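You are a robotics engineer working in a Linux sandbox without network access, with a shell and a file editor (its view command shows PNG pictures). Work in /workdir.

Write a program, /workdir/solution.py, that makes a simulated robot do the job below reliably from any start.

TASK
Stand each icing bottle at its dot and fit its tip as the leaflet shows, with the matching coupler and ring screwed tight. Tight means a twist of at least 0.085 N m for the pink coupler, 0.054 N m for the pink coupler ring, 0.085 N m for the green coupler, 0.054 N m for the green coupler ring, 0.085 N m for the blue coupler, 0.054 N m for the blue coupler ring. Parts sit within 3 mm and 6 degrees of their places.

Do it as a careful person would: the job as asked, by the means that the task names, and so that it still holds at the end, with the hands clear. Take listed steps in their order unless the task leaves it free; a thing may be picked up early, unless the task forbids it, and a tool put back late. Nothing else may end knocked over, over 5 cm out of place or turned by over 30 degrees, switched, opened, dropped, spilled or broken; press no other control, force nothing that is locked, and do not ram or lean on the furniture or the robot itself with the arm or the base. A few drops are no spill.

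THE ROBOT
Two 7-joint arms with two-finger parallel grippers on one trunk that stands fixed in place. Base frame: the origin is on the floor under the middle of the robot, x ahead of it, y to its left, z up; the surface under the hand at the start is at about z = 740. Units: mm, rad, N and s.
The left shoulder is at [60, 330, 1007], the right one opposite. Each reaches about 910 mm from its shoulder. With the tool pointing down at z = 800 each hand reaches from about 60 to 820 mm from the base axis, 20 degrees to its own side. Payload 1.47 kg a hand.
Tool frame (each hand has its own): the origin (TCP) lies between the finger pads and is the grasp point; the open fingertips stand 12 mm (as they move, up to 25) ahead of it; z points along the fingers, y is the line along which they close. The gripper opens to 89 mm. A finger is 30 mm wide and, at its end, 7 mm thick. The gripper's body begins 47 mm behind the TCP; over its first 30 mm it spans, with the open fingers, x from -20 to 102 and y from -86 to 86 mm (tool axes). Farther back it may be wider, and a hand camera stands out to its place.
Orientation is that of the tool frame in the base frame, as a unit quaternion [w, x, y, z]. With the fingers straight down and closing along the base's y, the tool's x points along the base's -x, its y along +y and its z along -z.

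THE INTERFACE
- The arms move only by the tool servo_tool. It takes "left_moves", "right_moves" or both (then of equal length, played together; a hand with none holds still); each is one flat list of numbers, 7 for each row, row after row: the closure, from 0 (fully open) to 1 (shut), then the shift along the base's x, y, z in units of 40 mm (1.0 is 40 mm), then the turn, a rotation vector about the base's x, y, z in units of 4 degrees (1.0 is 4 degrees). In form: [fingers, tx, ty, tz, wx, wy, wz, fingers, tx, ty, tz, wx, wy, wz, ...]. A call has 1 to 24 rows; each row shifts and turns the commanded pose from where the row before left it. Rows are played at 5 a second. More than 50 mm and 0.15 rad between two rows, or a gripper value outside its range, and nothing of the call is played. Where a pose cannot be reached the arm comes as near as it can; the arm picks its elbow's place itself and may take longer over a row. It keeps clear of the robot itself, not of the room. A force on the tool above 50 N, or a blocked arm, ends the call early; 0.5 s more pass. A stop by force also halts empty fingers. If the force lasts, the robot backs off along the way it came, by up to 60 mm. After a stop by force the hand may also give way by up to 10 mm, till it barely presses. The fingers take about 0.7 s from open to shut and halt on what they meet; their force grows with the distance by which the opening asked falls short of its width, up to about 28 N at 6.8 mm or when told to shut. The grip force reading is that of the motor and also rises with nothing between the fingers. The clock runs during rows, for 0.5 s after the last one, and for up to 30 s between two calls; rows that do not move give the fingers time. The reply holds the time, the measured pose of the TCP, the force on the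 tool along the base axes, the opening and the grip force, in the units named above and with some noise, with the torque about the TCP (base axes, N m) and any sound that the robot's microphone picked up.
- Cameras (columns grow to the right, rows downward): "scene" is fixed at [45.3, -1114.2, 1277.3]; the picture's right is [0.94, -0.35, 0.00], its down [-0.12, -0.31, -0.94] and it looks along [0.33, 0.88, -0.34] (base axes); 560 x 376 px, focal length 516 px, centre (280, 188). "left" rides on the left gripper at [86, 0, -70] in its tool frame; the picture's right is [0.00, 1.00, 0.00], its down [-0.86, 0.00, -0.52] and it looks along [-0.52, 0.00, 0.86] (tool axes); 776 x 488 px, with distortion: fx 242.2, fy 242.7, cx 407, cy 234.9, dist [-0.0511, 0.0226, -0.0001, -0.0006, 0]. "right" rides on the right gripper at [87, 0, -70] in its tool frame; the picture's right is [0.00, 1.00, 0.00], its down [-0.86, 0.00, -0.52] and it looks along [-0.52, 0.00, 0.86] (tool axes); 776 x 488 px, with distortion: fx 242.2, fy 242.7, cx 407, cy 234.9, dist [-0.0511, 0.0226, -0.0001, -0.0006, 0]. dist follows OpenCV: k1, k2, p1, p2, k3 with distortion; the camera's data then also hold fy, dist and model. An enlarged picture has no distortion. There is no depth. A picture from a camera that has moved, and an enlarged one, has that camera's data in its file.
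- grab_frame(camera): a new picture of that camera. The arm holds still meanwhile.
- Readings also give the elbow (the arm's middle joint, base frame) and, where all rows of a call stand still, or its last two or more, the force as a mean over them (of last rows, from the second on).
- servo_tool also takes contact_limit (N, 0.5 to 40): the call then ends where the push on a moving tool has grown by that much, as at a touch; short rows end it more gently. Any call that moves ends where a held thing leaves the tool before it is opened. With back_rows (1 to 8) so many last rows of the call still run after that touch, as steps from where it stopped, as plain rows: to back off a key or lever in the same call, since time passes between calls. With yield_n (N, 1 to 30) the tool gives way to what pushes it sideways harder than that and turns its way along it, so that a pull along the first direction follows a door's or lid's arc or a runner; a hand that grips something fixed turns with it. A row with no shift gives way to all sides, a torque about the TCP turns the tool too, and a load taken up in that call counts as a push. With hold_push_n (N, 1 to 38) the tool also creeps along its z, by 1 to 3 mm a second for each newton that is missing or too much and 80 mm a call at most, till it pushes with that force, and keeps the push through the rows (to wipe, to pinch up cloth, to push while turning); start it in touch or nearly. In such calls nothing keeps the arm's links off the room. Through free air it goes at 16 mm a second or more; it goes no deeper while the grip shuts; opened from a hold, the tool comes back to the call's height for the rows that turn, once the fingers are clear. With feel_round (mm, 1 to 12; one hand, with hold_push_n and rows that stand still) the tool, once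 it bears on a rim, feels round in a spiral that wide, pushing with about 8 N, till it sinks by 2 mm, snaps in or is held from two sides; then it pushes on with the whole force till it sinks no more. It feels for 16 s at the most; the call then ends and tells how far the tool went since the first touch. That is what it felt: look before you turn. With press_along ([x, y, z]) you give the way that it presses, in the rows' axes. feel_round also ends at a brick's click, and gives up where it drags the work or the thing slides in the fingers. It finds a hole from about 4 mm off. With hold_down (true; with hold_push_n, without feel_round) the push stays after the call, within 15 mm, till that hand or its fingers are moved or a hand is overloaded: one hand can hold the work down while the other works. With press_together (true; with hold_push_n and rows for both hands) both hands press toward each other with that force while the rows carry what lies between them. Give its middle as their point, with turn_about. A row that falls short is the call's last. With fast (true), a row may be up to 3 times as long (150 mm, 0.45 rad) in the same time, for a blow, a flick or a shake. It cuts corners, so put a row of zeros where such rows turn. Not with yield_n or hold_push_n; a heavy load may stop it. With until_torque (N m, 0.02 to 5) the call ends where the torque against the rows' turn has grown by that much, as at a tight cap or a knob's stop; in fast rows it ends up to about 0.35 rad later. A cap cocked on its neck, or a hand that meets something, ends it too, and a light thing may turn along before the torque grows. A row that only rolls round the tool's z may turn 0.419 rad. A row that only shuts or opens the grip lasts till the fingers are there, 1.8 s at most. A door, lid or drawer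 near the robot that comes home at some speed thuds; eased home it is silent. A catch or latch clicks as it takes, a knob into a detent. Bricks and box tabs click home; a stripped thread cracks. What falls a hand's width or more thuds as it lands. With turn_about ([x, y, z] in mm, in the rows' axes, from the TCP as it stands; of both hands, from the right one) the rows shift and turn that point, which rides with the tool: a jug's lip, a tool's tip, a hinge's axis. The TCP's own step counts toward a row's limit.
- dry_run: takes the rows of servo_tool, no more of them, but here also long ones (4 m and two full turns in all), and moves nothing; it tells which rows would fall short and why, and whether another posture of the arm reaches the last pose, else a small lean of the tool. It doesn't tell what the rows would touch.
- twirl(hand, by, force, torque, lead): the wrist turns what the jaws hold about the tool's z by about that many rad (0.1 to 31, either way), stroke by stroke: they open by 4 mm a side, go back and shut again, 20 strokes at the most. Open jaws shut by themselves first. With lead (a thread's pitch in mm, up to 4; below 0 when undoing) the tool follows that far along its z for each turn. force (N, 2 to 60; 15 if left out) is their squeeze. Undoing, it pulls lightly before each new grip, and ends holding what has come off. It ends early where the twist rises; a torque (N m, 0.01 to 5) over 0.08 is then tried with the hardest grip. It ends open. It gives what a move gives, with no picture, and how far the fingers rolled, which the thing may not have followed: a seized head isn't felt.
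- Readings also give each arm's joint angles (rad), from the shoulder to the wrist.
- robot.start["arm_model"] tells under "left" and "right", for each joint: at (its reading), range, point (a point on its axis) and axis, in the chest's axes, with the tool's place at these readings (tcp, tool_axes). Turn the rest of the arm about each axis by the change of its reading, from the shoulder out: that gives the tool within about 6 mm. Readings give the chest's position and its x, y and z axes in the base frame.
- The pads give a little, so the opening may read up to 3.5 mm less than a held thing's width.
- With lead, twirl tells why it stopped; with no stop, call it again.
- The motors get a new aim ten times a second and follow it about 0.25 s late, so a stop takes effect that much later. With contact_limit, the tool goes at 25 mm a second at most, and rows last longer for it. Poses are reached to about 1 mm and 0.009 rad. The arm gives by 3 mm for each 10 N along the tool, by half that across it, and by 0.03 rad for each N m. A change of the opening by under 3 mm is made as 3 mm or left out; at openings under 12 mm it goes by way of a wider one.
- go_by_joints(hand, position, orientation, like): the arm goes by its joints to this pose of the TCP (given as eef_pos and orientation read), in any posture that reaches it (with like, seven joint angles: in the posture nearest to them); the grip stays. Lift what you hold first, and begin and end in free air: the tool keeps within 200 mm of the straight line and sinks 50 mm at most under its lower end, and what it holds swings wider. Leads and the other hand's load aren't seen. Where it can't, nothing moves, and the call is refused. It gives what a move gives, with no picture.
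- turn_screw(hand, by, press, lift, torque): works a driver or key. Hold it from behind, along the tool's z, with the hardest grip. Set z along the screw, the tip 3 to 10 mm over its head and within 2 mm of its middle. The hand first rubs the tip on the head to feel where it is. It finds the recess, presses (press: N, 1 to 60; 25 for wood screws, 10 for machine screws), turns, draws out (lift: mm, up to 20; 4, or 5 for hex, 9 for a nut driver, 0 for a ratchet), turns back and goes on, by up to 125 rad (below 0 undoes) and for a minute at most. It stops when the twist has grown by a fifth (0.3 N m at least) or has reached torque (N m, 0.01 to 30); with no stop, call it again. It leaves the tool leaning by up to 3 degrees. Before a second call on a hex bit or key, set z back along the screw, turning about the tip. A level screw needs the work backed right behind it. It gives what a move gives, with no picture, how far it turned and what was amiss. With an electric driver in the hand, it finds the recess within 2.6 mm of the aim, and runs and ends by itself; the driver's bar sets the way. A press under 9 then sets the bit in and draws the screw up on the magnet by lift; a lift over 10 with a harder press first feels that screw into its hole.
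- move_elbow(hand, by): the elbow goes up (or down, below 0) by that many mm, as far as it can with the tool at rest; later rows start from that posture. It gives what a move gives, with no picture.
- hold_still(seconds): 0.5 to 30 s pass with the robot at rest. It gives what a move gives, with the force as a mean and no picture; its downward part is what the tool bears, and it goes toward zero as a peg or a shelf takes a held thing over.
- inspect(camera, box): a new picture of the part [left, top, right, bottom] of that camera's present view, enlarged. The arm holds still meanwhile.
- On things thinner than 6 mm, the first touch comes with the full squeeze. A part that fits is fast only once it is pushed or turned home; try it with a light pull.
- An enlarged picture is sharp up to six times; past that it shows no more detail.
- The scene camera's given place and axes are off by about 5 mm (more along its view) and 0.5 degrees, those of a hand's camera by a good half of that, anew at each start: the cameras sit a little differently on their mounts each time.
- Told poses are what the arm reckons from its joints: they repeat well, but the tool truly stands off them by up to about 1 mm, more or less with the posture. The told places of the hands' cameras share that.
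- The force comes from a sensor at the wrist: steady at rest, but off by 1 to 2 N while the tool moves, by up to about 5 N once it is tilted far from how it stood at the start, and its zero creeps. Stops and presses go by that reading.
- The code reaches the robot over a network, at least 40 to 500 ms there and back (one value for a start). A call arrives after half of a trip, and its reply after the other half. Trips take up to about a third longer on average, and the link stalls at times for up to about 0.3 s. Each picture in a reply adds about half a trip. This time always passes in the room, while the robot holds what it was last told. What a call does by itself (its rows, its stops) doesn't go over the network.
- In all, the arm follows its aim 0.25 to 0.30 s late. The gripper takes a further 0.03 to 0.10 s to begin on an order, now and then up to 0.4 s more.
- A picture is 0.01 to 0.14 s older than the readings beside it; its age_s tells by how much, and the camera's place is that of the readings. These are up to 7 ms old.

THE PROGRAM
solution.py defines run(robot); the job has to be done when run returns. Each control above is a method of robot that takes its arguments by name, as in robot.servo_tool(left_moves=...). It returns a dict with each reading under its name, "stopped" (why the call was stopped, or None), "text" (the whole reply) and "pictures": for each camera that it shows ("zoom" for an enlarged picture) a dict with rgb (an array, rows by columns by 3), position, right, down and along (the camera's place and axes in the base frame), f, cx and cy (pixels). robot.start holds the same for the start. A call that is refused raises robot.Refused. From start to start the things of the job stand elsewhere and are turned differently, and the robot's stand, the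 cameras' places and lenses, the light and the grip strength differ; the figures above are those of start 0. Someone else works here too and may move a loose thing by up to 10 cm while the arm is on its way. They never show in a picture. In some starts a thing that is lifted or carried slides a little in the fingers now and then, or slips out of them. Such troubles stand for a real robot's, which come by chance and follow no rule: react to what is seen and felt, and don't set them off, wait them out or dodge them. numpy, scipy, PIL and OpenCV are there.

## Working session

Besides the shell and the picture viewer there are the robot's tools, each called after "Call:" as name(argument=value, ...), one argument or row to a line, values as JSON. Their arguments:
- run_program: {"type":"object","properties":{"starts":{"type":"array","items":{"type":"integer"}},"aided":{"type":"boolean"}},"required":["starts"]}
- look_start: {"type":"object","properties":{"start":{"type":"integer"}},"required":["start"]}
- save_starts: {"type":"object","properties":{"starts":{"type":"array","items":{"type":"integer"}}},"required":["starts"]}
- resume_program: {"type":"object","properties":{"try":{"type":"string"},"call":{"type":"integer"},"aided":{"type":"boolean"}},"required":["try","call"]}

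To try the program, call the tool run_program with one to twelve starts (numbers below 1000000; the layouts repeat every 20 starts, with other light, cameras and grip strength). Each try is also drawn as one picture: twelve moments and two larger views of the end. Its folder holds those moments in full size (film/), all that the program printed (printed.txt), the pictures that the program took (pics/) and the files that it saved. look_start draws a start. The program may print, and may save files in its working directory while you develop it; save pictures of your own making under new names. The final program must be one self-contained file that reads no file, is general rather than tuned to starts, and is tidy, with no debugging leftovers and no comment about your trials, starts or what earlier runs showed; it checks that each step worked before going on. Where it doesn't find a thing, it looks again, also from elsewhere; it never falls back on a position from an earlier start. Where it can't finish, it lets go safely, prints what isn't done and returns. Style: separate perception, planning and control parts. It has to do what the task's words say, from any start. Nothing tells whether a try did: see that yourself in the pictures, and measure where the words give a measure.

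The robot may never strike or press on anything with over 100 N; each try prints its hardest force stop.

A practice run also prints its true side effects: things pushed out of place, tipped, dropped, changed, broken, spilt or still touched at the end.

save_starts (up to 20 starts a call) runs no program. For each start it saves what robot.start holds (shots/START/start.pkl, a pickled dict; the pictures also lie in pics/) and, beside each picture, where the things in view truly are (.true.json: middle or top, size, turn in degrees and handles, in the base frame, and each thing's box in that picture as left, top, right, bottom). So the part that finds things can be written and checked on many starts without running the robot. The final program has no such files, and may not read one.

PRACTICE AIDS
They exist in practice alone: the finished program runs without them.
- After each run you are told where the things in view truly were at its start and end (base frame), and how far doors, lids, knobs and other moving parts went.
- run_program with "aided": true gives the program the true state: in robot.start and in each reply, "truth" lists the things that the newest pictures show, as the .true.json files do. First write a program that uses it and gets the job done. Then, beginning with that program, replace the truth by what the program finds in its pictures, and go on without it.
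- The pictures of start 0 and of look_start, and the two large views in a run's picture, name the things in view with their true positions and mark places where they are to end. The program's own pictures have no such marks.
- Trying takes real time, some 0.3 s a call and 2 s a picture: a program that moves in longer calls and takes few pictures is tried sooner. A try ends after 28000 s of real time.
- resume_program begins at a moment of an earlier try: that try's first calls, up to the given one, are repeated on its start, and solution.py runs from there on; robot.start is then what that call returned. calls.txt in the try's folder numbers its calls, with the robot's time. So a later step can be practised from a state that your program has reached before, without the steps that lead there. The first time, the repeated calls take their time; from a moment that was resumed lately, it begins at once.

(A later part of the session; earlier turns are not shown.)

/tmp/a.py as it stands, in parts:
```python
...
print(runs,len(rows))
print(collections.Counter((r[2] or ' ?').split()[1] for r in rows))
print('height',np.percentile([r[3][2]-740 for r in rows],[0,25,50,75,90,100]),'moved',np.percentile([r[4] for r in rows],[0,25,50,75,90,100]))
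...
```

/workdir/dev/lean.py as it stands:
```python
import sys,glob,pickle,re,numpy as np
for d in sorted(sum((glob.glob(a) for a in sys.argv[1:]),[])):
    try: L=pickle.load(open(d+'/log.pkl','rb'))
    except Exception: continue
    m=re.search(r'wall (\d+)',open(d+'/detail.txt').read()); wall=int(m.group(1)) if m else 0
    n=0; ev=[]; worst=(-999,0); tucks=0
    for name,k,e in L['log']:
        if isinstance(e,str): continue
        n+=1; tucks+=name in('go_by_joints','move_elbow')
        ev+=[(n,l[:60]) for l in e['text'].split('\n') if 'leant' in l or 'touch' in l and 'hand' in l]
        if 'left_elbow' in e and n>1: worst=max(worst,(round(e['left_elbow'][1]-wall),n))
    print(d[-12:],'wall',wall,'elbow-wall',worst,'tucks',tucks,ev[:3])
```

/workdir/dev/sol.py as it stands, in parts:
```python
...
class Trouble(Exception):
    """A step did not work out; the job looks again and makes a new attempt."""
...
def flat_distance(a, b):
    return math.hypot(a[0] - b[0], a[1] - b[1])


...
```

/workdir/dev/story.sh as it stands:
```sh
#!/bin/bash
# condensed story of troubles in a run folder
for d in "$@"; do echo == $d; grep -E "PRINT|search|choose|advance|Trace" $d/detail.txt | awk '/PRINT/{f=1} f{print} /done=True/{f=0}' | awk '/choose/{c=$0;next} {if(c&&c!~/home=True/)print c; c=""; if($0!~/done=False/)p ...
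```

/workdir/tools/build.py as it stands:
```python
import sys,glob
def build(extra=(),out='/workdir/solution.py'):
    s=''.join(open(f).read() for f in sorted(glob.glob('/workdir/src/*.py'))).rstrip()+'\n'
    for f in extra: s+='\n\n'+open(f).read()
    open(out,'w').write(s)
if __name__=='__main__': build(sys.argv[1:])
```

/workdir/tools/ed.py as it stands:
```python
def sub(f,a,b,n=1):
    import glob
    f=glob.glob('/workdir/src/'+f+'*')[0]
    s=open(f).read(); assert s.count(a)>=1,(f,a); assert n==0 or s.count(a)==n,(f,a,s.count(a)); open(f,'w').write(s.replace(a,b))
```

```bash
cd /workdir && sed -i "s/(r\[2\] or ' ?')/(r[2] or '? ?')/" /tmp/a.py && python /tmp/a.py
```

```text
96 35
Counter({'bottle': 18, 'coupler': 10, 'tip': 4, '?': 2, 'ring': 1})
height [ 55. 123. 149. 183. 199. 205.] moved [  0.   1.  94. 186. 280. 380.]
019_start421 235 blue coupler [514. -56. 878.] 380 79 14
019_start425 475 steel tip [ 616. -181.  878.] 47 157 6
023_start446 133 green coupler [463. -80. 879.] 309 55 13
023_start446 230 blue coupler [484. 162. 846.] 181 293 9
026_start521 381 blue ring [ 312. -252.  795.] 275 204 13
026_start526 165 blue coupler [467. 220. 838.] 120 351 7
026_start531 42 pink bottle [492. 172. 924.] 74 238 8
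026_start531 306 steel tip [ 537. -103.  889.] 191 103 9
031_start546 66 green bottle [515.  85. 923.] 193 218 11
032_start553 158 blue coupler [474. 148. 885.] 357 105 14
032_start554 208 copper tip [ 552. -204.  880.] 111 100 9
032_start555 87 blue bottle [551. 213. 923.] 33 147 7
032_start556 124 green coupler [584. 208. 861.] 113 184 8
033_start562 338 blue coupler [457. -76. 831.] 244 207 11
033_start562 429 blue coupler [455. -78. 820.] 150 208 11
033_start572 436 copper tip [ 625. -103.  871.] 94 137 7
034_start562 209 pink coupler [ 576. -178.  878.] 106 98 8
034_start563 89 green bottle [580.  32. 945.] 173 142 11
034_start572 138 None [610. 178. 922.] 234 167 12
034_start580 41 pink bottle [514. 118. 922.] 169 95 11
034_start581 145 blue bottle [482.   6. 840.] 50 128 5
034_start581 341 blue coupler [465.  27. 865.] 284 149 12
036_start602 158 green bottle [756. 161. 938.] 76 301 9
```

```bash
cd /workdir && grep -H "DRAG" runs/03*/detail.txt | cut -c1-100; grep -H "choose.* o0 " runs/03[34]*/detail.txt | cut -c1-150
```

```text
runs/034_start580/detail.txt:[505 925s] DRAG steel tip True 0
runs/034_start580/detail.txt:[587 1128s] DRAG steel tip True 0
runs/033_start579/detail.txt:[182 272s] choose pink coupler left [533.  107.7 802.4] h-160 t0 o0 true=False -> [481.2  89.  802.4] h-160 t0 home=False
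runs/034_start580/detail.txt:[503 920s] choose steel tip right [ 514.5 -740.2  786.1] h93 t0 o0 true=False -> [ 511.7 -685.3  786.1] h93 t0 home=False
runs/034_start580/detail.txt:[586 1123s] choose steel tip right [ 442.4 -685.   786.1] h-133 t0 o0 true=False -> [ 405.  -725.3  786.1] h-133 t0 home=
```

```bash
cd /workdir && cat > /tmp/e4.py <<'E'
import sys; sys.path.insert(0,'/workdir/tools')
from ed import sub
sub('60','''        painted = [match for _, match in doubtful if match.painted]
        if not painted:
            raise Trouble("it is not to be seen")
''','''        painted = [match for place, match in doubtful if match.painted and flat_distance(place, last) < 300]
        if not painted or part.paint == "steel":   # a patch of grey could be anything
            part.attempts += self.ATTEMPTS // 4
            raise Trouble("it is not to be seen")
''')
E
python /tmp/e4.py; awk 'length>120' src/*.py; python tools/build.py dev/rec.py
```

```text
(no output)
```

Call:
run_program(
  starts=[602,612,613,614,615,616,617,618,619,622,623,628],
  aided=true,
)

```text
start 602: the program ran to its end; ended at 848 s after 369 calls; force stops 0; side effects: none; picture: runs/039_start602/film.png
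truly, at the start (base frame, mm): icing bottle stand middle [658.0, -124.0, 758.0], turned 86.0 degrees; pink icing bottle middle [820.0, 121.0, 787.0], turned -137.0 degrees; gold star tip middle [604.0, -521.0, 757.0], turned 136.0 degrees; green icing bottle middle [783.0, 218.0, 787.0], turned 26.0 degrees; copper leaf tip middle [705.0, -338.0, 757.0], turned -114.0 degrees; blue icing bottle middle [704.0, 97.0, 787.0], turned 33.0 degrees; steel round tip middle [646.0, -465.0, 757.0], turned -16.0 degrees; pink coupler middle [533.0, -40.0, 757.0], turned -149.0 degrees; pink coupler ring middle [516.0, -268.0, 746.0], turned 119.0 degrees; green coupler middle [452.0, 80.0, 757.0], turned 84.0 degrees; green coupler ring middle [583.0, -426.0, 746.0], turned -105.0 degrees; blue coupler middle [618.0, 104.0, 757.0], turned 159.0 degrees; blue coupler ring middle [633.0, -310.0, 746.0], turned 174.0 degrees
truly, at the end (base frame, mm): icing bottle stand middle [658.0, -124.0, 758.0], turned 86.0 degrees; pink icing bottle middle [641.0, -208.0, 793.0], turned -95.0 degrees; gold star tip middle [642.0, -208.0, 870.0], turned 138.0 degrees; green icing bottle middle [648.0, -124.0, 793.0], turned -96.0 degrees; copper leaf tip middle [648.0, -124.0, 870.0], turned -109.0 degrees; blue icing bottle middle [655.0, -39.0, 793.0], turned -6.0 degrees; steel round tip middle [655.0, -39.0, 870.0], turned -5.0 degrees; pink coupler middle [641.0, -208.0, 846.0], turned -154.0 degrees; pink coupler ring middle [641.0, -208.0, 852.0], turned 124.0 degrees; green coupler middle [648.0, -124.0, 846.0], turned 85.0 degrees; green coupler ring middle [648.0, -124.0, 852.0], turned -105.0 degrees; blue coupler middle [655.0, -39.0, 846.0], turned 2.0 degrees; blue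 coupler ring middle [655.0, -39.0, 852.0], turned -179.0 degrees; icing bottle leaflet middle [859.0, -221.0, 873.0], turned -89.0 degrees
[162] blue coupler: stopped in row 8 (right hand): the held thing left the tool; the commanded pose is now the measured one
[369] All three bottles are fitted.
calls 369 time 848

start 612: the program ran to its end; ended at 818 s after 323 calls; force stops 0; side effects: none; picture: runs/039_start612/film.png
truly, at the start (base frame, mm): icing bottle stand middle [561.0, 18.0, 758.0], turned -34.0 degrees; pink icing bottle middle [759.0, 235.0, 787.0], turned -2.0 degrees; gold star tip middle [610.0, -244.0, 757.0], turned -75.0 degrees; green icing bottle middle [677.0, 403.0, 787.0], turned 149.0 degrees; copper leaf tip middle [664.0, -188.0, 757.0], turned -49.0 degrees; blue icing bottle middle [684.0, 194.0, 787.0], turned 91.0 degrees; steel round tip middle [628.0, -303.0, 757.0], turned 119.0 degrees; pink coupler middle [567.0, 272.0, 757.0], turned -39.0 degrees; pink coupler ring middle [439.0, -246.0, 746.0], turned -8.0 degrees; green coupler middle [487.0, 371.0, 757.0], turned -176.0 degrees; green coupler ring middle [573.0, -346.0, 746.0], turned 1.0 degrees; blue coupler middle [561.0, 367.0, 757.0], turned -10.0 degrees; blue coupler ring middle [503.0, -152.0, 746.0], turned -80.0 degrees
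truly, at the end (base frame, mm): icing bottle stand middle [561.0, 18.0, 758.0], turned -34.0 degrees; pink icing bottle middle [496.0, 74.0, 793.0], turned -35.0 degrees; gold star tip middle [496.0, 74.0, 870.0], turned -93.0 degrees; green icing bottle middle [566.0, 26.0, 793.0], turned 144.0 degrees; copper leaf tip middle [566.0, 27.0, 870.0], turned -60.0 degrees; blue icing bottle middle [637.0, -22.0, 793.0], turned 54.0 degrees; steel round tip middle [637.0, -21.0, 870.0], turned 114.0 degrees; pink coupler middle [496.0, 74.0, 846.0], turned -33.0 degrees; pink coupler ring middle [496.0, 74.0, 852.0], turned -8.0 degrees; green coupler middle [566.0, 26.0, 846.0], turned 176.0 degrees; green coupler ring middle [566.0, 26.0, 852.0], turned 5.0 degrees; blue coupler middle [637.0, -22.0, 846.0], turned 43.0 degrees; blue coupler ring middle [637.0, -22.0, 852.0], turned -73.0 degrees; icing bottle leaflet middle [911.0, 101.0, 873.0], turned -88.0 degrees
[323] All three bottles are fitted.
calls 323 time 818

start 613: the program ran to its end; ended at 824 s after 339 calls; force stops 0; side effects: none; picture: runs/039_start613/film.png
truly, at the start (base frame, mm): icing bottle stand middle [433.0, 51.0, 758.0], turned 52.0 degrees; pink icing bottle middle [684.0, 371.0, 787.0], turned -77.0 degrees; gold star tip middle [553.0, -288.0, 757.0], turned 174.0 degrees; green icing bottle middle [515.0, 470.0, 787.0], turned -169.0 degrees; copper leaf tip middle [677.0, -188.0, 757.0], turned 179.0 degrees; blue icing bottle middle [600.0, 324.0, 787.0], turned -164.0 degrees; steel round tip middle [647.0, -133.0, 757.0], turned 30.0 degrees; pink coupler middle [508.0, 297.0, 757.0], turned -165.0 degrees; pink coupler ring middle [379.0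, -231.0, 746.0], turned 21.0 degrees; green coupler middle [356.0, 283.0, 757.0], turned -54.0 degrees; green coupler ring middle [467.0, -203.0, 746.0], turned -134.0 degrees; blue coupler middle [428.0, 501.0, 757.0], turned 42.0 degrees; blue coupler ring middle [413.0, -127.0, 746.0], turned -1.0 degrees; icing bottle leaflet middle [801.0, 106.0, 873.0], turned -97.0 degrees
truly, at the end (base frame, mm): icing bottle stand middle [433.0, 50.0, 758.0], turned 52.0 degrees; pink icing bottle middle [372.0, -10.0, 793.0], turned -128.0 degrees; gold star tip middle [372.0, -9.0, 870.0], turned -175.0 degrees; green icing bottle middle [425.0, 56.0, 793.0], turned -129.0 degrees; copper leaf tip middle [425.0, 56.0, 870.0], turned -138.0 degrees; blue icing bottle middle [478.0, 123.0, 793.0], turned -130.0 degrees; steel round tip middle [478.0, 123.0, 870.0], turned 43.0 degrees; pink coupler middle [372.0, -10.0, 846.0], turned -163.0 degrees; pink coupler ring middle [372.0, -10.0, 852.0], turned 21.0 degrees; green coupler middle [425.0, 56.0, 846.0], turned -53.0 degrees; green coupler ring middle [425.0, 56.0, 852.0], turned -135.0 degrees; blue coupler middle [478.0, 123.0, 846.0], turned 49.0 degrees; blue coupler ring middle [478.0, 123.0, 852.0], turned 9.0 degrees; letter a type middle [382.0, -635.0, 749.0], turned -5.0 degrees; letter o type middle [452.0, -625.0, 749.0], turned -70.0 degrees; icing bottle leaflet middle [801.0, 106.0, 873.0], turned -97.0 degrees
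[339] All three bottles are fitted.
calls 339 time 824

start 614: the program ran to its end; ended at 880 s after 328 calls; force stops 0; side effects: none; picture: runs/039_start614/film.png
truly, at the start (base frame, mm): icing bottle stand middle [501.0, -118.0, 758.0], turned 18.0 degrees; pink icing bottle middle [689.0, 100.0, 787.0], turned 44.0 degrees; gold star tip middle [606.0, -505.0, 757.0], turned 146.0 degrees; green icing bottle middle [564.0, 150.0, 787.0], turned -18.0 degrees; copper leaf tip middle [608.0, -301.0, 757.0], turned -23.0 degrees; blue icing bottle middle [580.0, 73.0, 787.0], turned 150.0 degrees; steel round tip middle [603.0, -362.0, 757.0], turned -32.0 degrees; pink coupler middle [466.0, 66.0, 757.0], turned -154.0 degrees; pink coupler ring middle [535.0, -398.0, 746.0], turned 63.0 degrees; green coupler middle [389.0, 74.0, 757.0], turned -20.0 degrees; green coupler ring middle [376.0, -494.0, 746.0], turned -86.0 degrees; blue coupler middle [426.0, 215.0, 757.0], turned -94.0 degrees; blue coupler ring middle [492.0, -271.0, 746.0], turned -65.0 degrees; icing bottle leaflet middle [758.0, -216.0, 873.0], turned -90.0 degrees
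truly, at the end (base frame, mm): icing bottle stand middle [501.0, -118.0, 758.0], turned 18.0 degrees; pink icing bottle middle [417.0, -134.0, 793.0], turned 15.0 degrees; gold star tip middle [417.0, -135.0, 870.0], turned 147.0 degrees; green icing bottle middle [498.0, -108.0, 793.0], turned -72.0 degrees; copper leaf tip middle [498.0, -108.0, 870.0], turned 33.0 degrees; blue icing bottle middle [579.0, -83.0, 793.0], turned -165.0 degrees; steel round tip middle [579.0, -83.0, 870.0], turned -19.0 degrees; pink coupler middle [417.0, -134.0, 846.0], turned -162.0 degrees; pink coupler ring middle [417.0, -134.0, 852.0], turned 67.0 degrees; green coupler middle [498.0, -108.0, 846.0], turned -13.0 degrees; green coupler ring middle [498.0, -108.0, 852.0], turned -77.0 degrees; blue coupler middle [579.0, -83.0, 846.0], turned -58.0 degrees; blue coupler ring middle [579.0, -83.0, 852.0], turned -66.0 degrees; icing bottle leaflet middle [758.0, -216.0, 873.0], turned -90.0 degrees
[328] All three bottles are fitted.
calls 328 time 880

start 615: the program ran to its end; ended at 1104 s after 460 calls; force stops 0; side effects: none; picture: runs/039_start615/film.png
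truly, at the start (base frame, mm): icing bottle stand middle [516.0, 70.0, 758.0], turned -90.0 degrees; pink icing bottle middle [596.0, 366.0, 787.0], turned 46.0 degrees; gold star tip middle [420.0, -351.0, 757.0], turned 5.0 degrees; green icing bottle middle [459.0, 502.0, 787.0], turned 121.0 degrees; copper leaf tip middle [457.0, -174.0, 757.0], turned -115.0 degrees; blue icing bottle middle [555.0, 245.0, 787.0], turned 156.0 degrees; steel round tip middle [535.0, -88.0, 757.0], turned 84.0 degrees; pink coupler middle [341.0, 171.0, 757.0], turned -135.0 degrees; pink coupler ring middle [307.0, -173.0, 746.0], turned 158.0 degrees; green coupler middle [366.0, 273.0, 757.0], turned -64.0 degrees; green coupler ring middle [522.0, -165.0, 746.0], turned -5.0 degrees; blue coupler middle [451.0, 376.0, 757.0], turned -66.0 degrees; blue coupler ring middle [359.0, -47.0, 746.0], turned 83.0 degrees; icing bottle leaflet middle [766.0, -16.0, 873.0], turned -81.0 degrees
truly, at the end (base frame, mm): icing bottle stand middle [515.0, 70.0, 758.0], turned -90.0 degrees; pink icing bottle middle [526.0, 156.0, 793.0], turned 89.0 degrees; gold star tip middle [526.0, 156.0, 870.0], turned 8.0 degrees; green icing bottle middle [526.0, 70.0, 793.0], turned 88.0 degrees; copper leaf tip middle [526.0, 70.0, 870.0], turned -79.0 degrees; blue icing bottle middle [525.0, -15.0, 793.0], turned 178.0 degrees; steel round tip middle [525.0, -15.0, 870.0], turned 76.0 degrees; pink coupler middle [526.0, 156.0, 846.0], turned -128.0 degrees; pink coupler ring middle [526.0, 156.0, 852.0], turned 157.0 degrees; green coupler middle [526.0, 70.0, 846.0], turned -69.0 degrees; green coupler ring middle [526.0, 70.0, 852.0], turned 13.0 degrees; blue coupler middle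 [525.0, -15.0, 846.0], turned -67.0 degrees; blue coupler ring middle [525.0, -15.0, 852.0], turned 74.0 degrees; icing bottle leaflet middle [766.0, -16.0, 873.0], turned -81.0 degrees
[326] steel tip: it is not to be seen
[460] All three bottles are fitted.
calls 460 time 1104

start 616: the program ran to its end; ended at 891 s after 355 calls; force stops 0; side effects: none; picture: runs/039_start616/film.png
truly, at the start (base frame, mm): icing bottle stand middle [550.0, 27.0, 758.0], turned -14.0 degrees; pink icing bottle middle [676.0, 338.0, 787.0], turned -104.0 degrees; gold star tip middle [722.0, -372.0, 757.0], turned 23.0 degrees; green icing bottle middle [718.0, 420.0, 787.0], turned 165.0 degrees; copper leaf tip middle [578.0, -140.0, 757.0], turned 7.0 degrees; blue icing bottle middle [592.0, 230.0, 787.0], turned -178.0 degrees; steel round tip middle [637.0, -168.0, 757.0], turned -148.0 degrees; pink coupler middle [510.0, 262.0, 757.0], turned -104.0 degrees; pink coupler ring middle [527.0, -228.0, 746.0], turned 77.0 degrees; green coupler middle [605.0, 320.0, 757.0], turned 64.0 degrees; green coupler ring middle [616.0, -271.0, 746.0], turned 117.0 degrees; blue coupler middle [415.0, 340.0, 757.0], turned 37.0 degrees; blue coupler ring middle [564.0, -87.0, 746.0], turned -8.0 degrees; icing bottle leaflet middle [847.0, -56.0, 873.0], turned -91.0 degrees
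truly, at the end (base frame, mm): icing bottle stand middle [550.0, 27.0, 758.0], turned -14.0 degrees; pink icing bottle middle [470.0, 58.0, 793.0], turned -106.0 degrees; gold star tip middle [470.0, 58.0, 870.0], turned 25.0 degrees; green icing bottle middle [552.0, 38.0, 793.0], turned 165.0 degrees; copper leaf tip middle [552.0, 38.0, 870.0], turned 6.0 degrees; blue icing bottle middle [635.0, 17.0, 793.0], turned 166.0 degrees; steel round tip middle [635.0, 17.0, 870.0], turned -149.0 degrees; pink coupler middle [470.0, 58.0, 846.0], turned -115.0 degrees; pink coupler ring middle [470.0, 58.0, 852.0], turned 79.0 degrees; green coupler middle [552.0, 38.0, 846.0], turned 63.0 degrees; green coupler ring middle [552.0, 38.0, 852.0], turned 117.0 degrees; blue coupler middle [635.0, 17.0, 846.0], turned 67.0 degrees; blue coupler ring middle [635.0, 17.0, 852.0], turned -3.0 degrees; icing bottle leaflet middle [847.0, -56.0, 873.0], turned -91.0 degrees
[65] green bottle: stopped in row 5 (left hand): the held thing left the tool; the commanded pose is now the measured one
[355] All three bottles are fitted.
calls 355 time 891

start 617: the program ran to its end; ended at 1808 s after 878 calls; force stops 0; side effects: none; picture: runs/039_start617/film.png
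truly, at the start (base frame, mm): icing bottle stand middle [497.0, -135.0, 758.0], turned -90.0 degrees; pink icing bottle middle [690.0, 70.0, 787.0], turned -116.0 degrees; gold star tip middle [545.0, -509.0, 757.0], turned -3.0 degrees; green icing bottle middle [543.0, 148.0, 787.0], turned 10.0 degrees; copper leaf tip middle [490.0, -332.0, 757.0], turned 25.0 degrees; blue icing bottle middle [452.0, 80.0, 787.0], turned -90.0 degrees; steel round tip middle [567.0, -400.0, 757.0], turned 113.0 degrees; pink coupler middle [335.0, -68.0, 757.0], turned 95.0 degrees; pink coupler ring middle [383.0, -263.0, 746.0], turned 14.0 degrees; green coupler middle [309.0, 139.0, 757.0], turned 117.0 degrees; green coupler ring middle [417.0, -412.0, 746.0], turned -24.0 degrees; blue coupler middle [300.0, 242.0, 757.0], turned 155.0 degrees; blue coupler ring middle [324.0, -235.0, 746.0], turned -115.0 degrees; icing bottle leaflet middle [721.0, -206.0, 873.0], turned -83.0 degrees
truly, at the end (base frame, mm): icing bottle stand middle [497.0, -135.0, 758.0], turned -90.0 degrees; pink icing bottle middle [507.0, -51.0, 793.0], turned 179.0 degrees; gold star tip middle [507.0, -50.0, 870.0], turned -7.0 degrees; green icing bottle middle [507.0, -135.0, 793.0], turned -91.0 degrees; copper leaf tip middle [507.0, -135.0, 870.0], turned 32.0 degrees; blue icing bottle middle [507.0, -220.0, 793.0], turned -92.0 degrees; steel round tip middle [507.0, -220.0, 870.0], turned 119.0 degrees; pink coupler middle [507.0, -51.0, 846.0], turned 83.0 degrees; pink coupler ring middle [507.0, -51.0, 852.0], turned 33.0 degrees; green coupler middle [507.0, -135.0, 846.0], turned 115.0 degrees; green coupler ring middle [507.0, -135.0, 852.0], turned -31.0 degrees; blue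 coupler middle [507.0, -220.0, 846.0], turned 90.0 degrees; blue coupler ring middle [507.0, -220.0, 852.0], turned -122.0 degrees; icing bottle leaflet middle [721.0, -206.0, 873.0], turned -83.0 degrees
[63] green bottle: stopped in row 5 (left hand): the held thing left the tool; the commanded pose is now the measured one
[152] green bottle: stopped in row 7 (left hand): the arm was blocked (hand on something outside); the commanded pose is now the measured one
[190] green bottle: the arm fell short
[192] green bottle: the arm fell short
[223] green bottle: stopped in row 7 (left hand): the arm was blocked (hand on something outside); the commanded pose is now the measured one
[253] green bottle: stopped in row 13 (left hand): the arm was blocked (hand on something outside); the commanded pose is now the measured one
[284] green bottle: stopped in row 5 (left hand): the held thing left the tool; the commanded pose is now the measured one
[315] green bottle: the arm fell short
[317] green bottle: the arm fell short
[350] green bottle: stopped in row 8 (left hand): the arm was blocked (hand on something outside); the commanded pose is now the measured one
[380] green bottle: stopped in row 8 (left hand): the arm was blocked (hand on something outside); the commanded pose is now the measured one
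[410] green bottle: the arm fell short
[412] green bottle: the arm fell short
[444] green bottle: the arm fell short
[446] green bottle: the arm fell short
[607] blue coupler: stopped in row 11 (right hand): the held thing left the tool; the commanded pose is now the measured one
[635] blue coupler: stopped in row 19 (right hand): the held thing left the tool; the commanded pose is now the measured one
[660] blue coupler: stopped in row 5 (right hand): the held thing left the tool; the commanded pose is now the measured one
[877] All three bottles are fitted.
calls 877 time 1808

start 618: the program ran to its end; ended at 824 s after 336 calls; force stops 0; side effects: none; picture: runs/039_start618/film.png
truly, at the start (base frame, mm): icing bottle stand middle [497.0, -83.0, 758.0], turned -90.0 degrees; pink icing bottle middle [620.0, 224.0, 787.0], turned 77.0 degrees; gold star tip middle [550.0, -452.0, 757.0], turned 56.0 degrees; green icing bottle middle [688.0, 324.0, 787.0], turned -48.0 degrees; copper leaf tip middle [611.0, -197.0, 757.0], turned -58.0 degrees; blue icing bottle middle [632.0, 75.0, 787.0], turned -78.0 degrees; steel round tip middle [638.0, -394.0, 757.0], turned 100.0 degrees; pink coupler middle [395.0, -5.0, 757.0], turned -94.0 degrees; pink coupler ring middle [560.0, -269.0, 746.0], turned 6.0 degrees; green coupler middle [498.0, 98.0, 757.0], turned 71.0 degrees; green coupler ring middle [508.0, -358.0, 746.0], turned -127.0 degrees; blue coupler middle [503.0, 207.0, 757.0], turned 180.0 degrees; blue coupler ring middle [413.0, -183.0, 746.0], turned 171.0 degrees
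truly, at the end (base frame, mm): icing bottle stand middle [497.0, -83.0, 758.0], turned -90.0 degrees; pink icing bottle middle [507.0, 1.0, 793.0], turned -2.0 degrees; gold star tip middle [508.0, 1.0, 870.0], turned 64.0 degrees; green icing bottle middle [507.0, -83.0, 793.0], turned -3.0 degrees; copper leaf tip middle [506.0, -83.0, 870.0], turned -47.0 degrees; blue icing bottle middle [506.0, -168.0, 793.0], turned -93.0 degrees; steel round tip middle [506.0, -168.0, 870.0], turned 94.0 degrees; pink coupler middle [507.0, 1.0, 846.0], turned -87.0 degrees; pink coupler ring middle [507.0, 1.0, 852.0], turned 5.0 degrees; green coupler middle [507.0, -83.0, 846.0], turned 53.0 degrees; green coupler ring middle [507.0, -83.0, 852.0], turned -97.0 degrees; blue coupler middle [506.0, -168.0, 846.0], turned 129.0 degrees; blue coupler ring middle [506.0, -168.0, 852.0], turned -163.0 degrees; icing bottle leaflet middle [808.0, -72.0, 873.0], turned -93.0 degrees
[336] All three bottles are fitted.
calls 336 time 824

start 619: the program ran to its end; ended at 836 s after 342 calls; force stops 0; side effects: none; picture: runs/039_start619/film.png
truly, at the start (base frame, mm): icing bottle stand middle [591.0, 61.0, 758.0], turned 97.0 degrees; pink icing bottle middle [591.0, 345.0, 787.0], turned -84.0 degrees; gold star tip middle [613.0, -190.0, 757.0], turned -89.0 degrees; green icing bottle middle [589.0, 533.0, 787.0], turned 179.0 degrees; copper leaf tip middle [693.0, -67.0, 757.0], turned 86.0 degrees; blue icing bottle middle [593.0, 247.0, 787.0], turned -31.0 degrees; steel round tip middle [718.0, -161.0, 757.0], turned 45.0 degrees; pink coupler middle [463.0, 260.0, 757.0], turned -26.0 degrees; pink coupler ring middle [484.0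, -176.0, 746.0], turned -24.0 degrees; green coupler middle [427.0, 383.0, 757.0], turned 84.0 degrees; green coupler ring middle [620.0, -255.0, 746.0], turned 164.0 degrees; blue coupler middle [501.0, 469.0, 757.0], turned -48.0 degrees; blue coupler ring middle [398.0, -4.0, 746.0], turned -126.0 degrees
truly, at the end (base frame, mm): icing bottle stand middle [591.0, 61.0, 758.0], turned 97.0 degrees; pink icing bottle middle [592.0, -25.0, 793.0], turned -83.0 degrees; gold star tip middle [592.0, -25.0, 870.0], turned -88.0 degrees; green icing bottle middle [581.0, 59.0, 793.0], turned -175.0 degrees; copper leaf tip middle [581.0, 59.0, 870.0], turned 111.0 degrees; blue icing bottle middle [571.0, 144.0, 793.0], turned -81.0 degrees; steel round tip middle [571.0, 144.0, 870.0], turned 65.0 degrees; pink coupler middle [592.0, -25.0, 846.0], turned -20.0 degrees; pink coupler ring middle [592.0, -25.0, 852.0], turned -28.0 degrees; green coupler middle [581.0, 59.0, 846.0], turned 76.0 degrees; green coupler ring middle [581.0, 59.0, 852.0], turned -169.0 degrees; blue coupler middle [571.0, 144.0, 846.0], turned -39.0 degrees; blue coupler ring middle [571.0, 144.0, 852.0], turned -144.0 degrees; letter a type middle [482.0, -635.0, 749.0], turned -5.0 degrees; icing bottle leaflet middle [893.0, 31.0, 873.0], turned -89.0 degrees; letter o type middle [552.0, -625.0, 749.0], turned -70.0 degrees
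[342] All three bottles are fitted.
calls 342 time 836

start 622: the program ran to its end; ended at 857 s after 368 calls; force stops 0; side effects: none; picture: runs/039_start622/film.png
truly, at the start (base frame, mm): icing bottle stand middle [658.0, -124.0, 758.0], turned 86.0 degrees; pink icing bottle middle [820.0, 121.0, 787.0], turned -137.0 degrees; gold star tip middle [604.0, -521.0, 757.0], turned 136.0 degrees; green icing bottle middle [783.0, 218.0, 787.0], turned 26.0 degrees; copper leaf tip middle [705.0, -338.0, 757.0], turned -114.0 degrees; blue icing bottle middle [704.0, 97.0, 787.0], turned 33.0 degrees; steel round tip middle [646.0, -465.0, 757.0], turned -16.0 degrees; pink coupler middle [533.0, -40.0, 757.0], turned -149.0 degrees; pink coupler ring middle [516.0, -268.0, 746.0], turned 119.0 degrees; green coupler middle [452.0, 80.0, 757.0], turned 84.0 degrees; green coupler ring middle [583.0, -426.0, 746.0], turned -105.0 degrees; blue coupler middle [618.0, 104.0, 757.0], turned 159.0 degrees; blue coupler ring middle [633.0, -310.0, 746.0], turned 174.0 degrees; icing bottle leaflet middle [859.0, -221.0, 873.0], turned -89.0 degrees
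truly, at the end (base frame, mm): icing bottle stand middle [658.0, -124.0, 758.0], turned 86.0 degrees; pink icing bottle middle [642.0, -208.0, 793.0], turned -96.0 degrees; gold star tip middle [642.0, -208.0, 870.0], turned 137.0 degrees; green icing bottle middle [648.0, -123.0, 793.0], turned -96.0 degrees; copper leaf tip middle [648.0, -123.0, 870.0], turned -127.0 degrees; blue icing bottle middle [655.0, -39.0, 793.0], turned -96.0 degrees; steel round tip middle [655.0, -38.0, 870.0], turned 3.0 degrees; pink coupler middle [642.0, -208.0, 846.0], turned -156.0 degrees; pink coupler ring middle [642.0, -208.0, 852.0], turned 124.0 degrees; green coupler middle [648.0, -123.0, 846.0], turned 86.0 degrees; green coupler ring middle [648.0, -123.0, 852.0], turned -101.0 degrees; blue coupler middle [655.0, -39.0, 846.0], turned 161.0 degrees; blue coupler ring middle [655.0, -39.0, 852.0], turned -179.0 degrees; icing bottle leaflet middle [859.0, -221.0, 873.0], turned -89.0 degrees
[85] blue bottle: stopped in row 12 (left hand): the arm was blocked (forearm on something outside); the commanded pose is now the measured one
[368] All three bottles are fitted.
calls 368 time 857

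start 623: the program ran to its end; ended at 1018 s after 375 calls; force stops 0; side effects: none; picture: runs/039_start623/film.png
truly, at the start (base frame, mm): icing bottle stand middle [537.0, -103.0, 758.0], turned -88.0 degrees; pink icing bottle middle [540.0, 89.0, 787.0], turned 150.0 degrees; gold star tip middle [697.0, -398.0, 757.0], turned 143.0 degrees; green icing bottle middle [618.0, 201.0, 787.0], turned -15.0 degrees; copper leaf tip middle [529.0, -348.0, 757.0], turned 31.0 degrees; blue icing bottle middle [666.0, -37.0, 787.0], turned 72.0 degrees; steel round tip middle [494.0, -285.0, 757.0], turned 157.0 degrees; pink coupler middle [414.0, 43.0, 757.0], turned 144.0 degrees; pink coupler ring middle [359.0, -385.0, 746.0], turned -130.0 degrees; green coupler middle [475.0, 159.0, 757.0], turned -42.0 degrees; green coupler ring middle [495.0, -416.0, 746.0], turned 112.0 degrees; blue coupler middle [415.0, 347.0, 757.0], turned -52.0 degrees; blue coupler ring middle [452.0, -171.0, 746.0], turned -1.0 degrees
truly, at the end (base frame, mm): icing bottle stand middle [537.0, -103.0, 758.0], turned -88.0 degrees; pink icing bottle middle [544.0, -18.0, 793.0], turned 90.0 degrees; gold star tip middle [545.0, -18.0, 870.0], turned 151.0 degrees; green icing bottle middle [547.0, -102.0, 793.0], turned -89.0 degrees; copper leaf tip middle [547.0, -102.0, 870.0], turned 43.0 degrees; blue icing bottle middle [550.0, -187.0, 793.0], turned -90.0 degrees; steel round tip middle [550.0, -188.0, 870.0], turned 168.0 degrees; pink coupler middle [544.0, -18.0, 846.0], turned 142.0 degrees; pink coupler ring middle [544.0, -18.0, 852.0], turned -144.0 degrees; green coupler middle [547.0, -102.0, 846.0], turned -8.0 degrees; green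 coupler ring middle [547.0, -102.0, 852.0], turned 117.0 degrees; blue coupler middle [550.0, -187.0, 846.0], turned -59.0 degrees; blue coupler ring middle [550.0, -187.0, 852.0], turned 8.0 degrees; icing bottle leaflet middle [825.0, 43.0, 873.0], turned -86.0 degrees
[95] blue bottle: the arm fell short
[97] blue bottle: the arm fell short
[375] All three bottles are fitted.
calls 375 time 1018

start 628: the program ran to its end; ended at 783 s after 325 calls; force stops 0; side effects: none; picture: runs/039_start628/film.png
truly, at the start (base frame, mm): icing bottle stand middle [420.0, -177.0, 758.0], turned -98.0 degrees; pink icing bottle middle [637.0, 106.0, 787.0], turned 66.0 degrees; gold star tip middle [443.0, -396.0, 757.0], turned -174.0 degrees; green icing bottle middle [555.0, 221.0, 787.0], turned 11.0 degrees; copper leaf tip middle [481.0, -413.0, 757.0], turned -176.0 degrees; blue icing bottle middle [511.0, 31.0, 787.0], turned 25.0 degrees; steel round tip middle [579.0, -305.0, 757.0], turned 36.0 degrees; pink coupler middle [285.0, 24.0, 757.0], turned -98.0 degrees; pink coupler ring middle [277.0, -391.0, 746.0], turned -31.0 degrees; green coupler middle [353.0, 135.0, 757.0], turned 52.0 degrees; green coupler ring middle [440.0, -478.0, 746.0], turned 13.0 degrees; blue coupler middle [428.0, 110.0, 757.0], turned 0.0 degrees; blue coupler ring middle [309.0, -308.0, 746.0], turned 1.0 degrees; icing bottle leaflet middle [725.0, -199.0, 873.0], turned -84.0 degrees
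truly, at the end (base frame, mm): icing bottle stand middle [420.0, -177.0, 758.0], turned -98.0 degrees; pink icing bottle middle [441.0, -94.0, 793.0], turned -8.0 degrees; gold star tip middle [441.0, -93.0, 870.0], turned -162.0 degrees; green icing bottle middle [429.0, -178.0, 793.0], turned -100.0 degrees; copper leaf tip middle [429.0, -177.0, 870.0], turned -174.0 degrees; blue icing bottle middle [418.0, -262.0, 793.0], turned 81.0 degrees; steel round tip middle [418.0, -262.0, 870.0], turned 44.0 degrees; pink coupler middle [441.0, -94.0, 846.0], turned -109.0 degrees; pink coupler ring middle [441.0, -94.0, 852.0], turned -27.0 degrees; green coupler middle [429.0, -178.0, 846.0], turned 44.0 degrees; green coupler ring middle [429.0, -178.0, 852.0], turned 25.0 degrees; blue coupler middle [418.0, -262.0, 846.0], turned 4.0 degrees; blue coupler ring middle [418.0, -262.0, 852.0], turned 6.0 degrees; icing bottle leaflet middle [725.0, -199.0, 873.0], turned -84.0 degrees
[325] All three bottles are fitted.
calls 325 time 783
```

```bash
cd /workdir; dev/story.sh runs/039_start617 | head -52 | cut -c1-125; python dev/lean.py 'runs/039*' | cut -c1-250
```

```text
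== runs/039_start617
[63] green bottle: stopped in row 5 (left hand): the held thing left the tool; the commanded pose is now the measured one
[121] search green bottle [585 218 762. ] lean 90 truth [[584, 220, 768], 90] 
[123] choose green bottle left [585 218 808] h123 t0 o0 true=False -> [555 264 808] h123 t0 c20 
[134] search green bottle [574 250 762. ] lean 90 truth [[574, 249, 762], 90] 
[139] choose green bottle left [578 255 778] h57 t-15 o62 true=True -> [565 235 793] h57 t75 c18 
[152] green bottle: stopped in row 7 (left hand): the arm was blocked (hand on something outside); the commanded pose is now 
[175] search green bottle [575 248 762. ] lean 90 truth [[575, 248, 762], 90] 
[180] choose green bottle left [579 253 778] h58 t-15 o62 true=True -> [566 233 793] h58 t75 c18 
[190] green bottle: the arm fell short
[209] search green bottle [576 248 762. ] lean 90 truth [[576, 248, 762], 90] 
[214] choose green bottle left [580 253 778] h58 t-15 o62 true=True -> [568. 233 793] h58 t75 c19 
[223] green bottle: stopped in row 7 (left hand): the arm was blocked (hand on something outside); the commanded pose is now 
[240] search green bottle [578 248 762. ] lean 90 truth [[578, 248, 762], 90] 
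[245] choose green bottle left [581 253 778] h59 t-15 o62 true=True -> [569 233 793] h59 t75 c19 
[253] green bottle: stopped in row 13 (left hand): the arm was blocked (hand on something outside); the commanded pose is now
[270] search green bottle [579 248 762. ] lean 90 truth [[579, 247, 762], 90] 
[275] choose green bottle left [582 253 778] h59 t-15 o62 true=True -> [570 232 793] h59 t75 c19 
[284] green bottle: stopped in row 5 (left hand): the held thing left the tool; the commanded pose is now the measured one
[302] search green bottle [583 249 762. ] lean 90 truth [[583, 249, 762], 90] 
[307] choose green bottle left [587. 254 778] h56 t-15 o62 true=True -> [573 235. 793] h56 t75 c18 
[315] green bottle: the arm fell short
[334] search green bottle [585 248 762. ] lean 90 truth [[585, 248, 762], 90] 
[339] choose green bottle left [588 253 778] h56 t-15 o62 true=True -> [575 234 793] h56 t75 c18 
[350] green bottle: stopped in row 8 (left hand): the arm was blocked (hand on something outside); the commanded pose is now 
[367] search green bottle [585 248 762. ] lean 90 truth [[586, 248, 762], 90] 
[372] choose green bottle left [589 253 778] h56 t-15 o62 true=True -> [576 234. 793] h56 t75 c18 
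[380] green bottle: stopped in row 8 (left hand): the arm was blocked (hand on something outside); the commanded pose is now 
[397] search green bottle [587 248 762. ] lean 90 truth [[588, 248, 762], 90] 
[402] choose green bottle left [591 253 778] h56 t-15 o62 true=True -> [578 233 793] h56 t75 c19 
[410] green bottle: the arm fell short
[429] search green bottle [586 244 762. ] lean 90 truth [[586, 244, 762], 90] 
[434] choose green bottle left [589 249 778] h57 t-15 o62 true=True -> [576 229 793] h57 t75 c19 
[444] green bottle: the arm fell short
[467] search green bottle [574 261 762. ] lean 90 truth [[574, 261, 762], 90] 
[472] choose green bottle left [578 266 778] h56 t-15 o62 true=True -> [565 247 797] h56 t68 c22 
[487] search green bottle [571 254 787. ] lean 0 truth [[572, 254, 787], 0] 
[512] advance green bottle done=True 
[607] blue coupler: stopped in row 11 (right hand): the held thing left the tool; the commanded pose is now the measured one
[620] search blue coupler [364 -15. 754] lean 122 truth [[364, -15, 754], 123] 
[626] choose blue coupler right [364 -16 775. ] h-75 t-30 o54 true=True -> [358 5 767] h-75 t60 c36 
[635] blue coupler: stopped in row 19 (right hand): the held thing left the tool; the commanded pose is now the measured one
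[649] search blue coupler [313 150 757] lean 0 truth [[314, 150, 757], 0] 
[660] blue coupler: stopped in row 5 (right hand): the held thing left the tool; the commanded pose is now the measured one
[674] search blue coupler [355 117 754] lean 122 truth [[355, 118, 754], 123] 
[680] choose blue coupler right [356. 116 775. ] h-39 t-30 o54 true=True -> [338 130 767] h-39 t60 c35 
[704] search blue coupler [346 127 757] lean 0 truth [[347, 127, 757], 0] 
[730] advance blue coupler done=True 
[877] All three bottles are fitted.
039_start602 wall 480 elbow-wall (-147, 16) tucks 5 []
039_start612 wall 680 elbow-wall (-234, 62) tucks 3 []
039_start613 wall 680 elbow-wall (-225, 14) tucks 3 []
039_start614 wall 480 elbow-wall (-136, 191) tucks 1 []
039_start615 wall 680 elbow-wall (-253, 308) tucks 3 []
039_start616 wall 630 elbow-wall (-149, 13) tucks 1 []
039_start617 wall 480 elbow-wall (-120, 163) tucks 19 [(152, 'the left wrist leant on something, up to 56 N'), (153, 'the left wrist leant on something, up to 10 N'), (154, 'the left wrist leant on something, up to 8 N')]
039_start618 wall 530 elbow-wall (-154, 99) tucks 2 []
039_start619 wall 680 elbow-wall (-259, 60) tucks 1 []
039_start622 wall 480 elbow-wall (-98, 85) tucks 13 [(85, 'the left forearm leant on something, up to 43 N')]
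039_start623 wall 530 elbow-wall (-174, 15) tucks 3 []
039_start628 wall 480 elbow-wall (-133, 57) tucks 1 []
```

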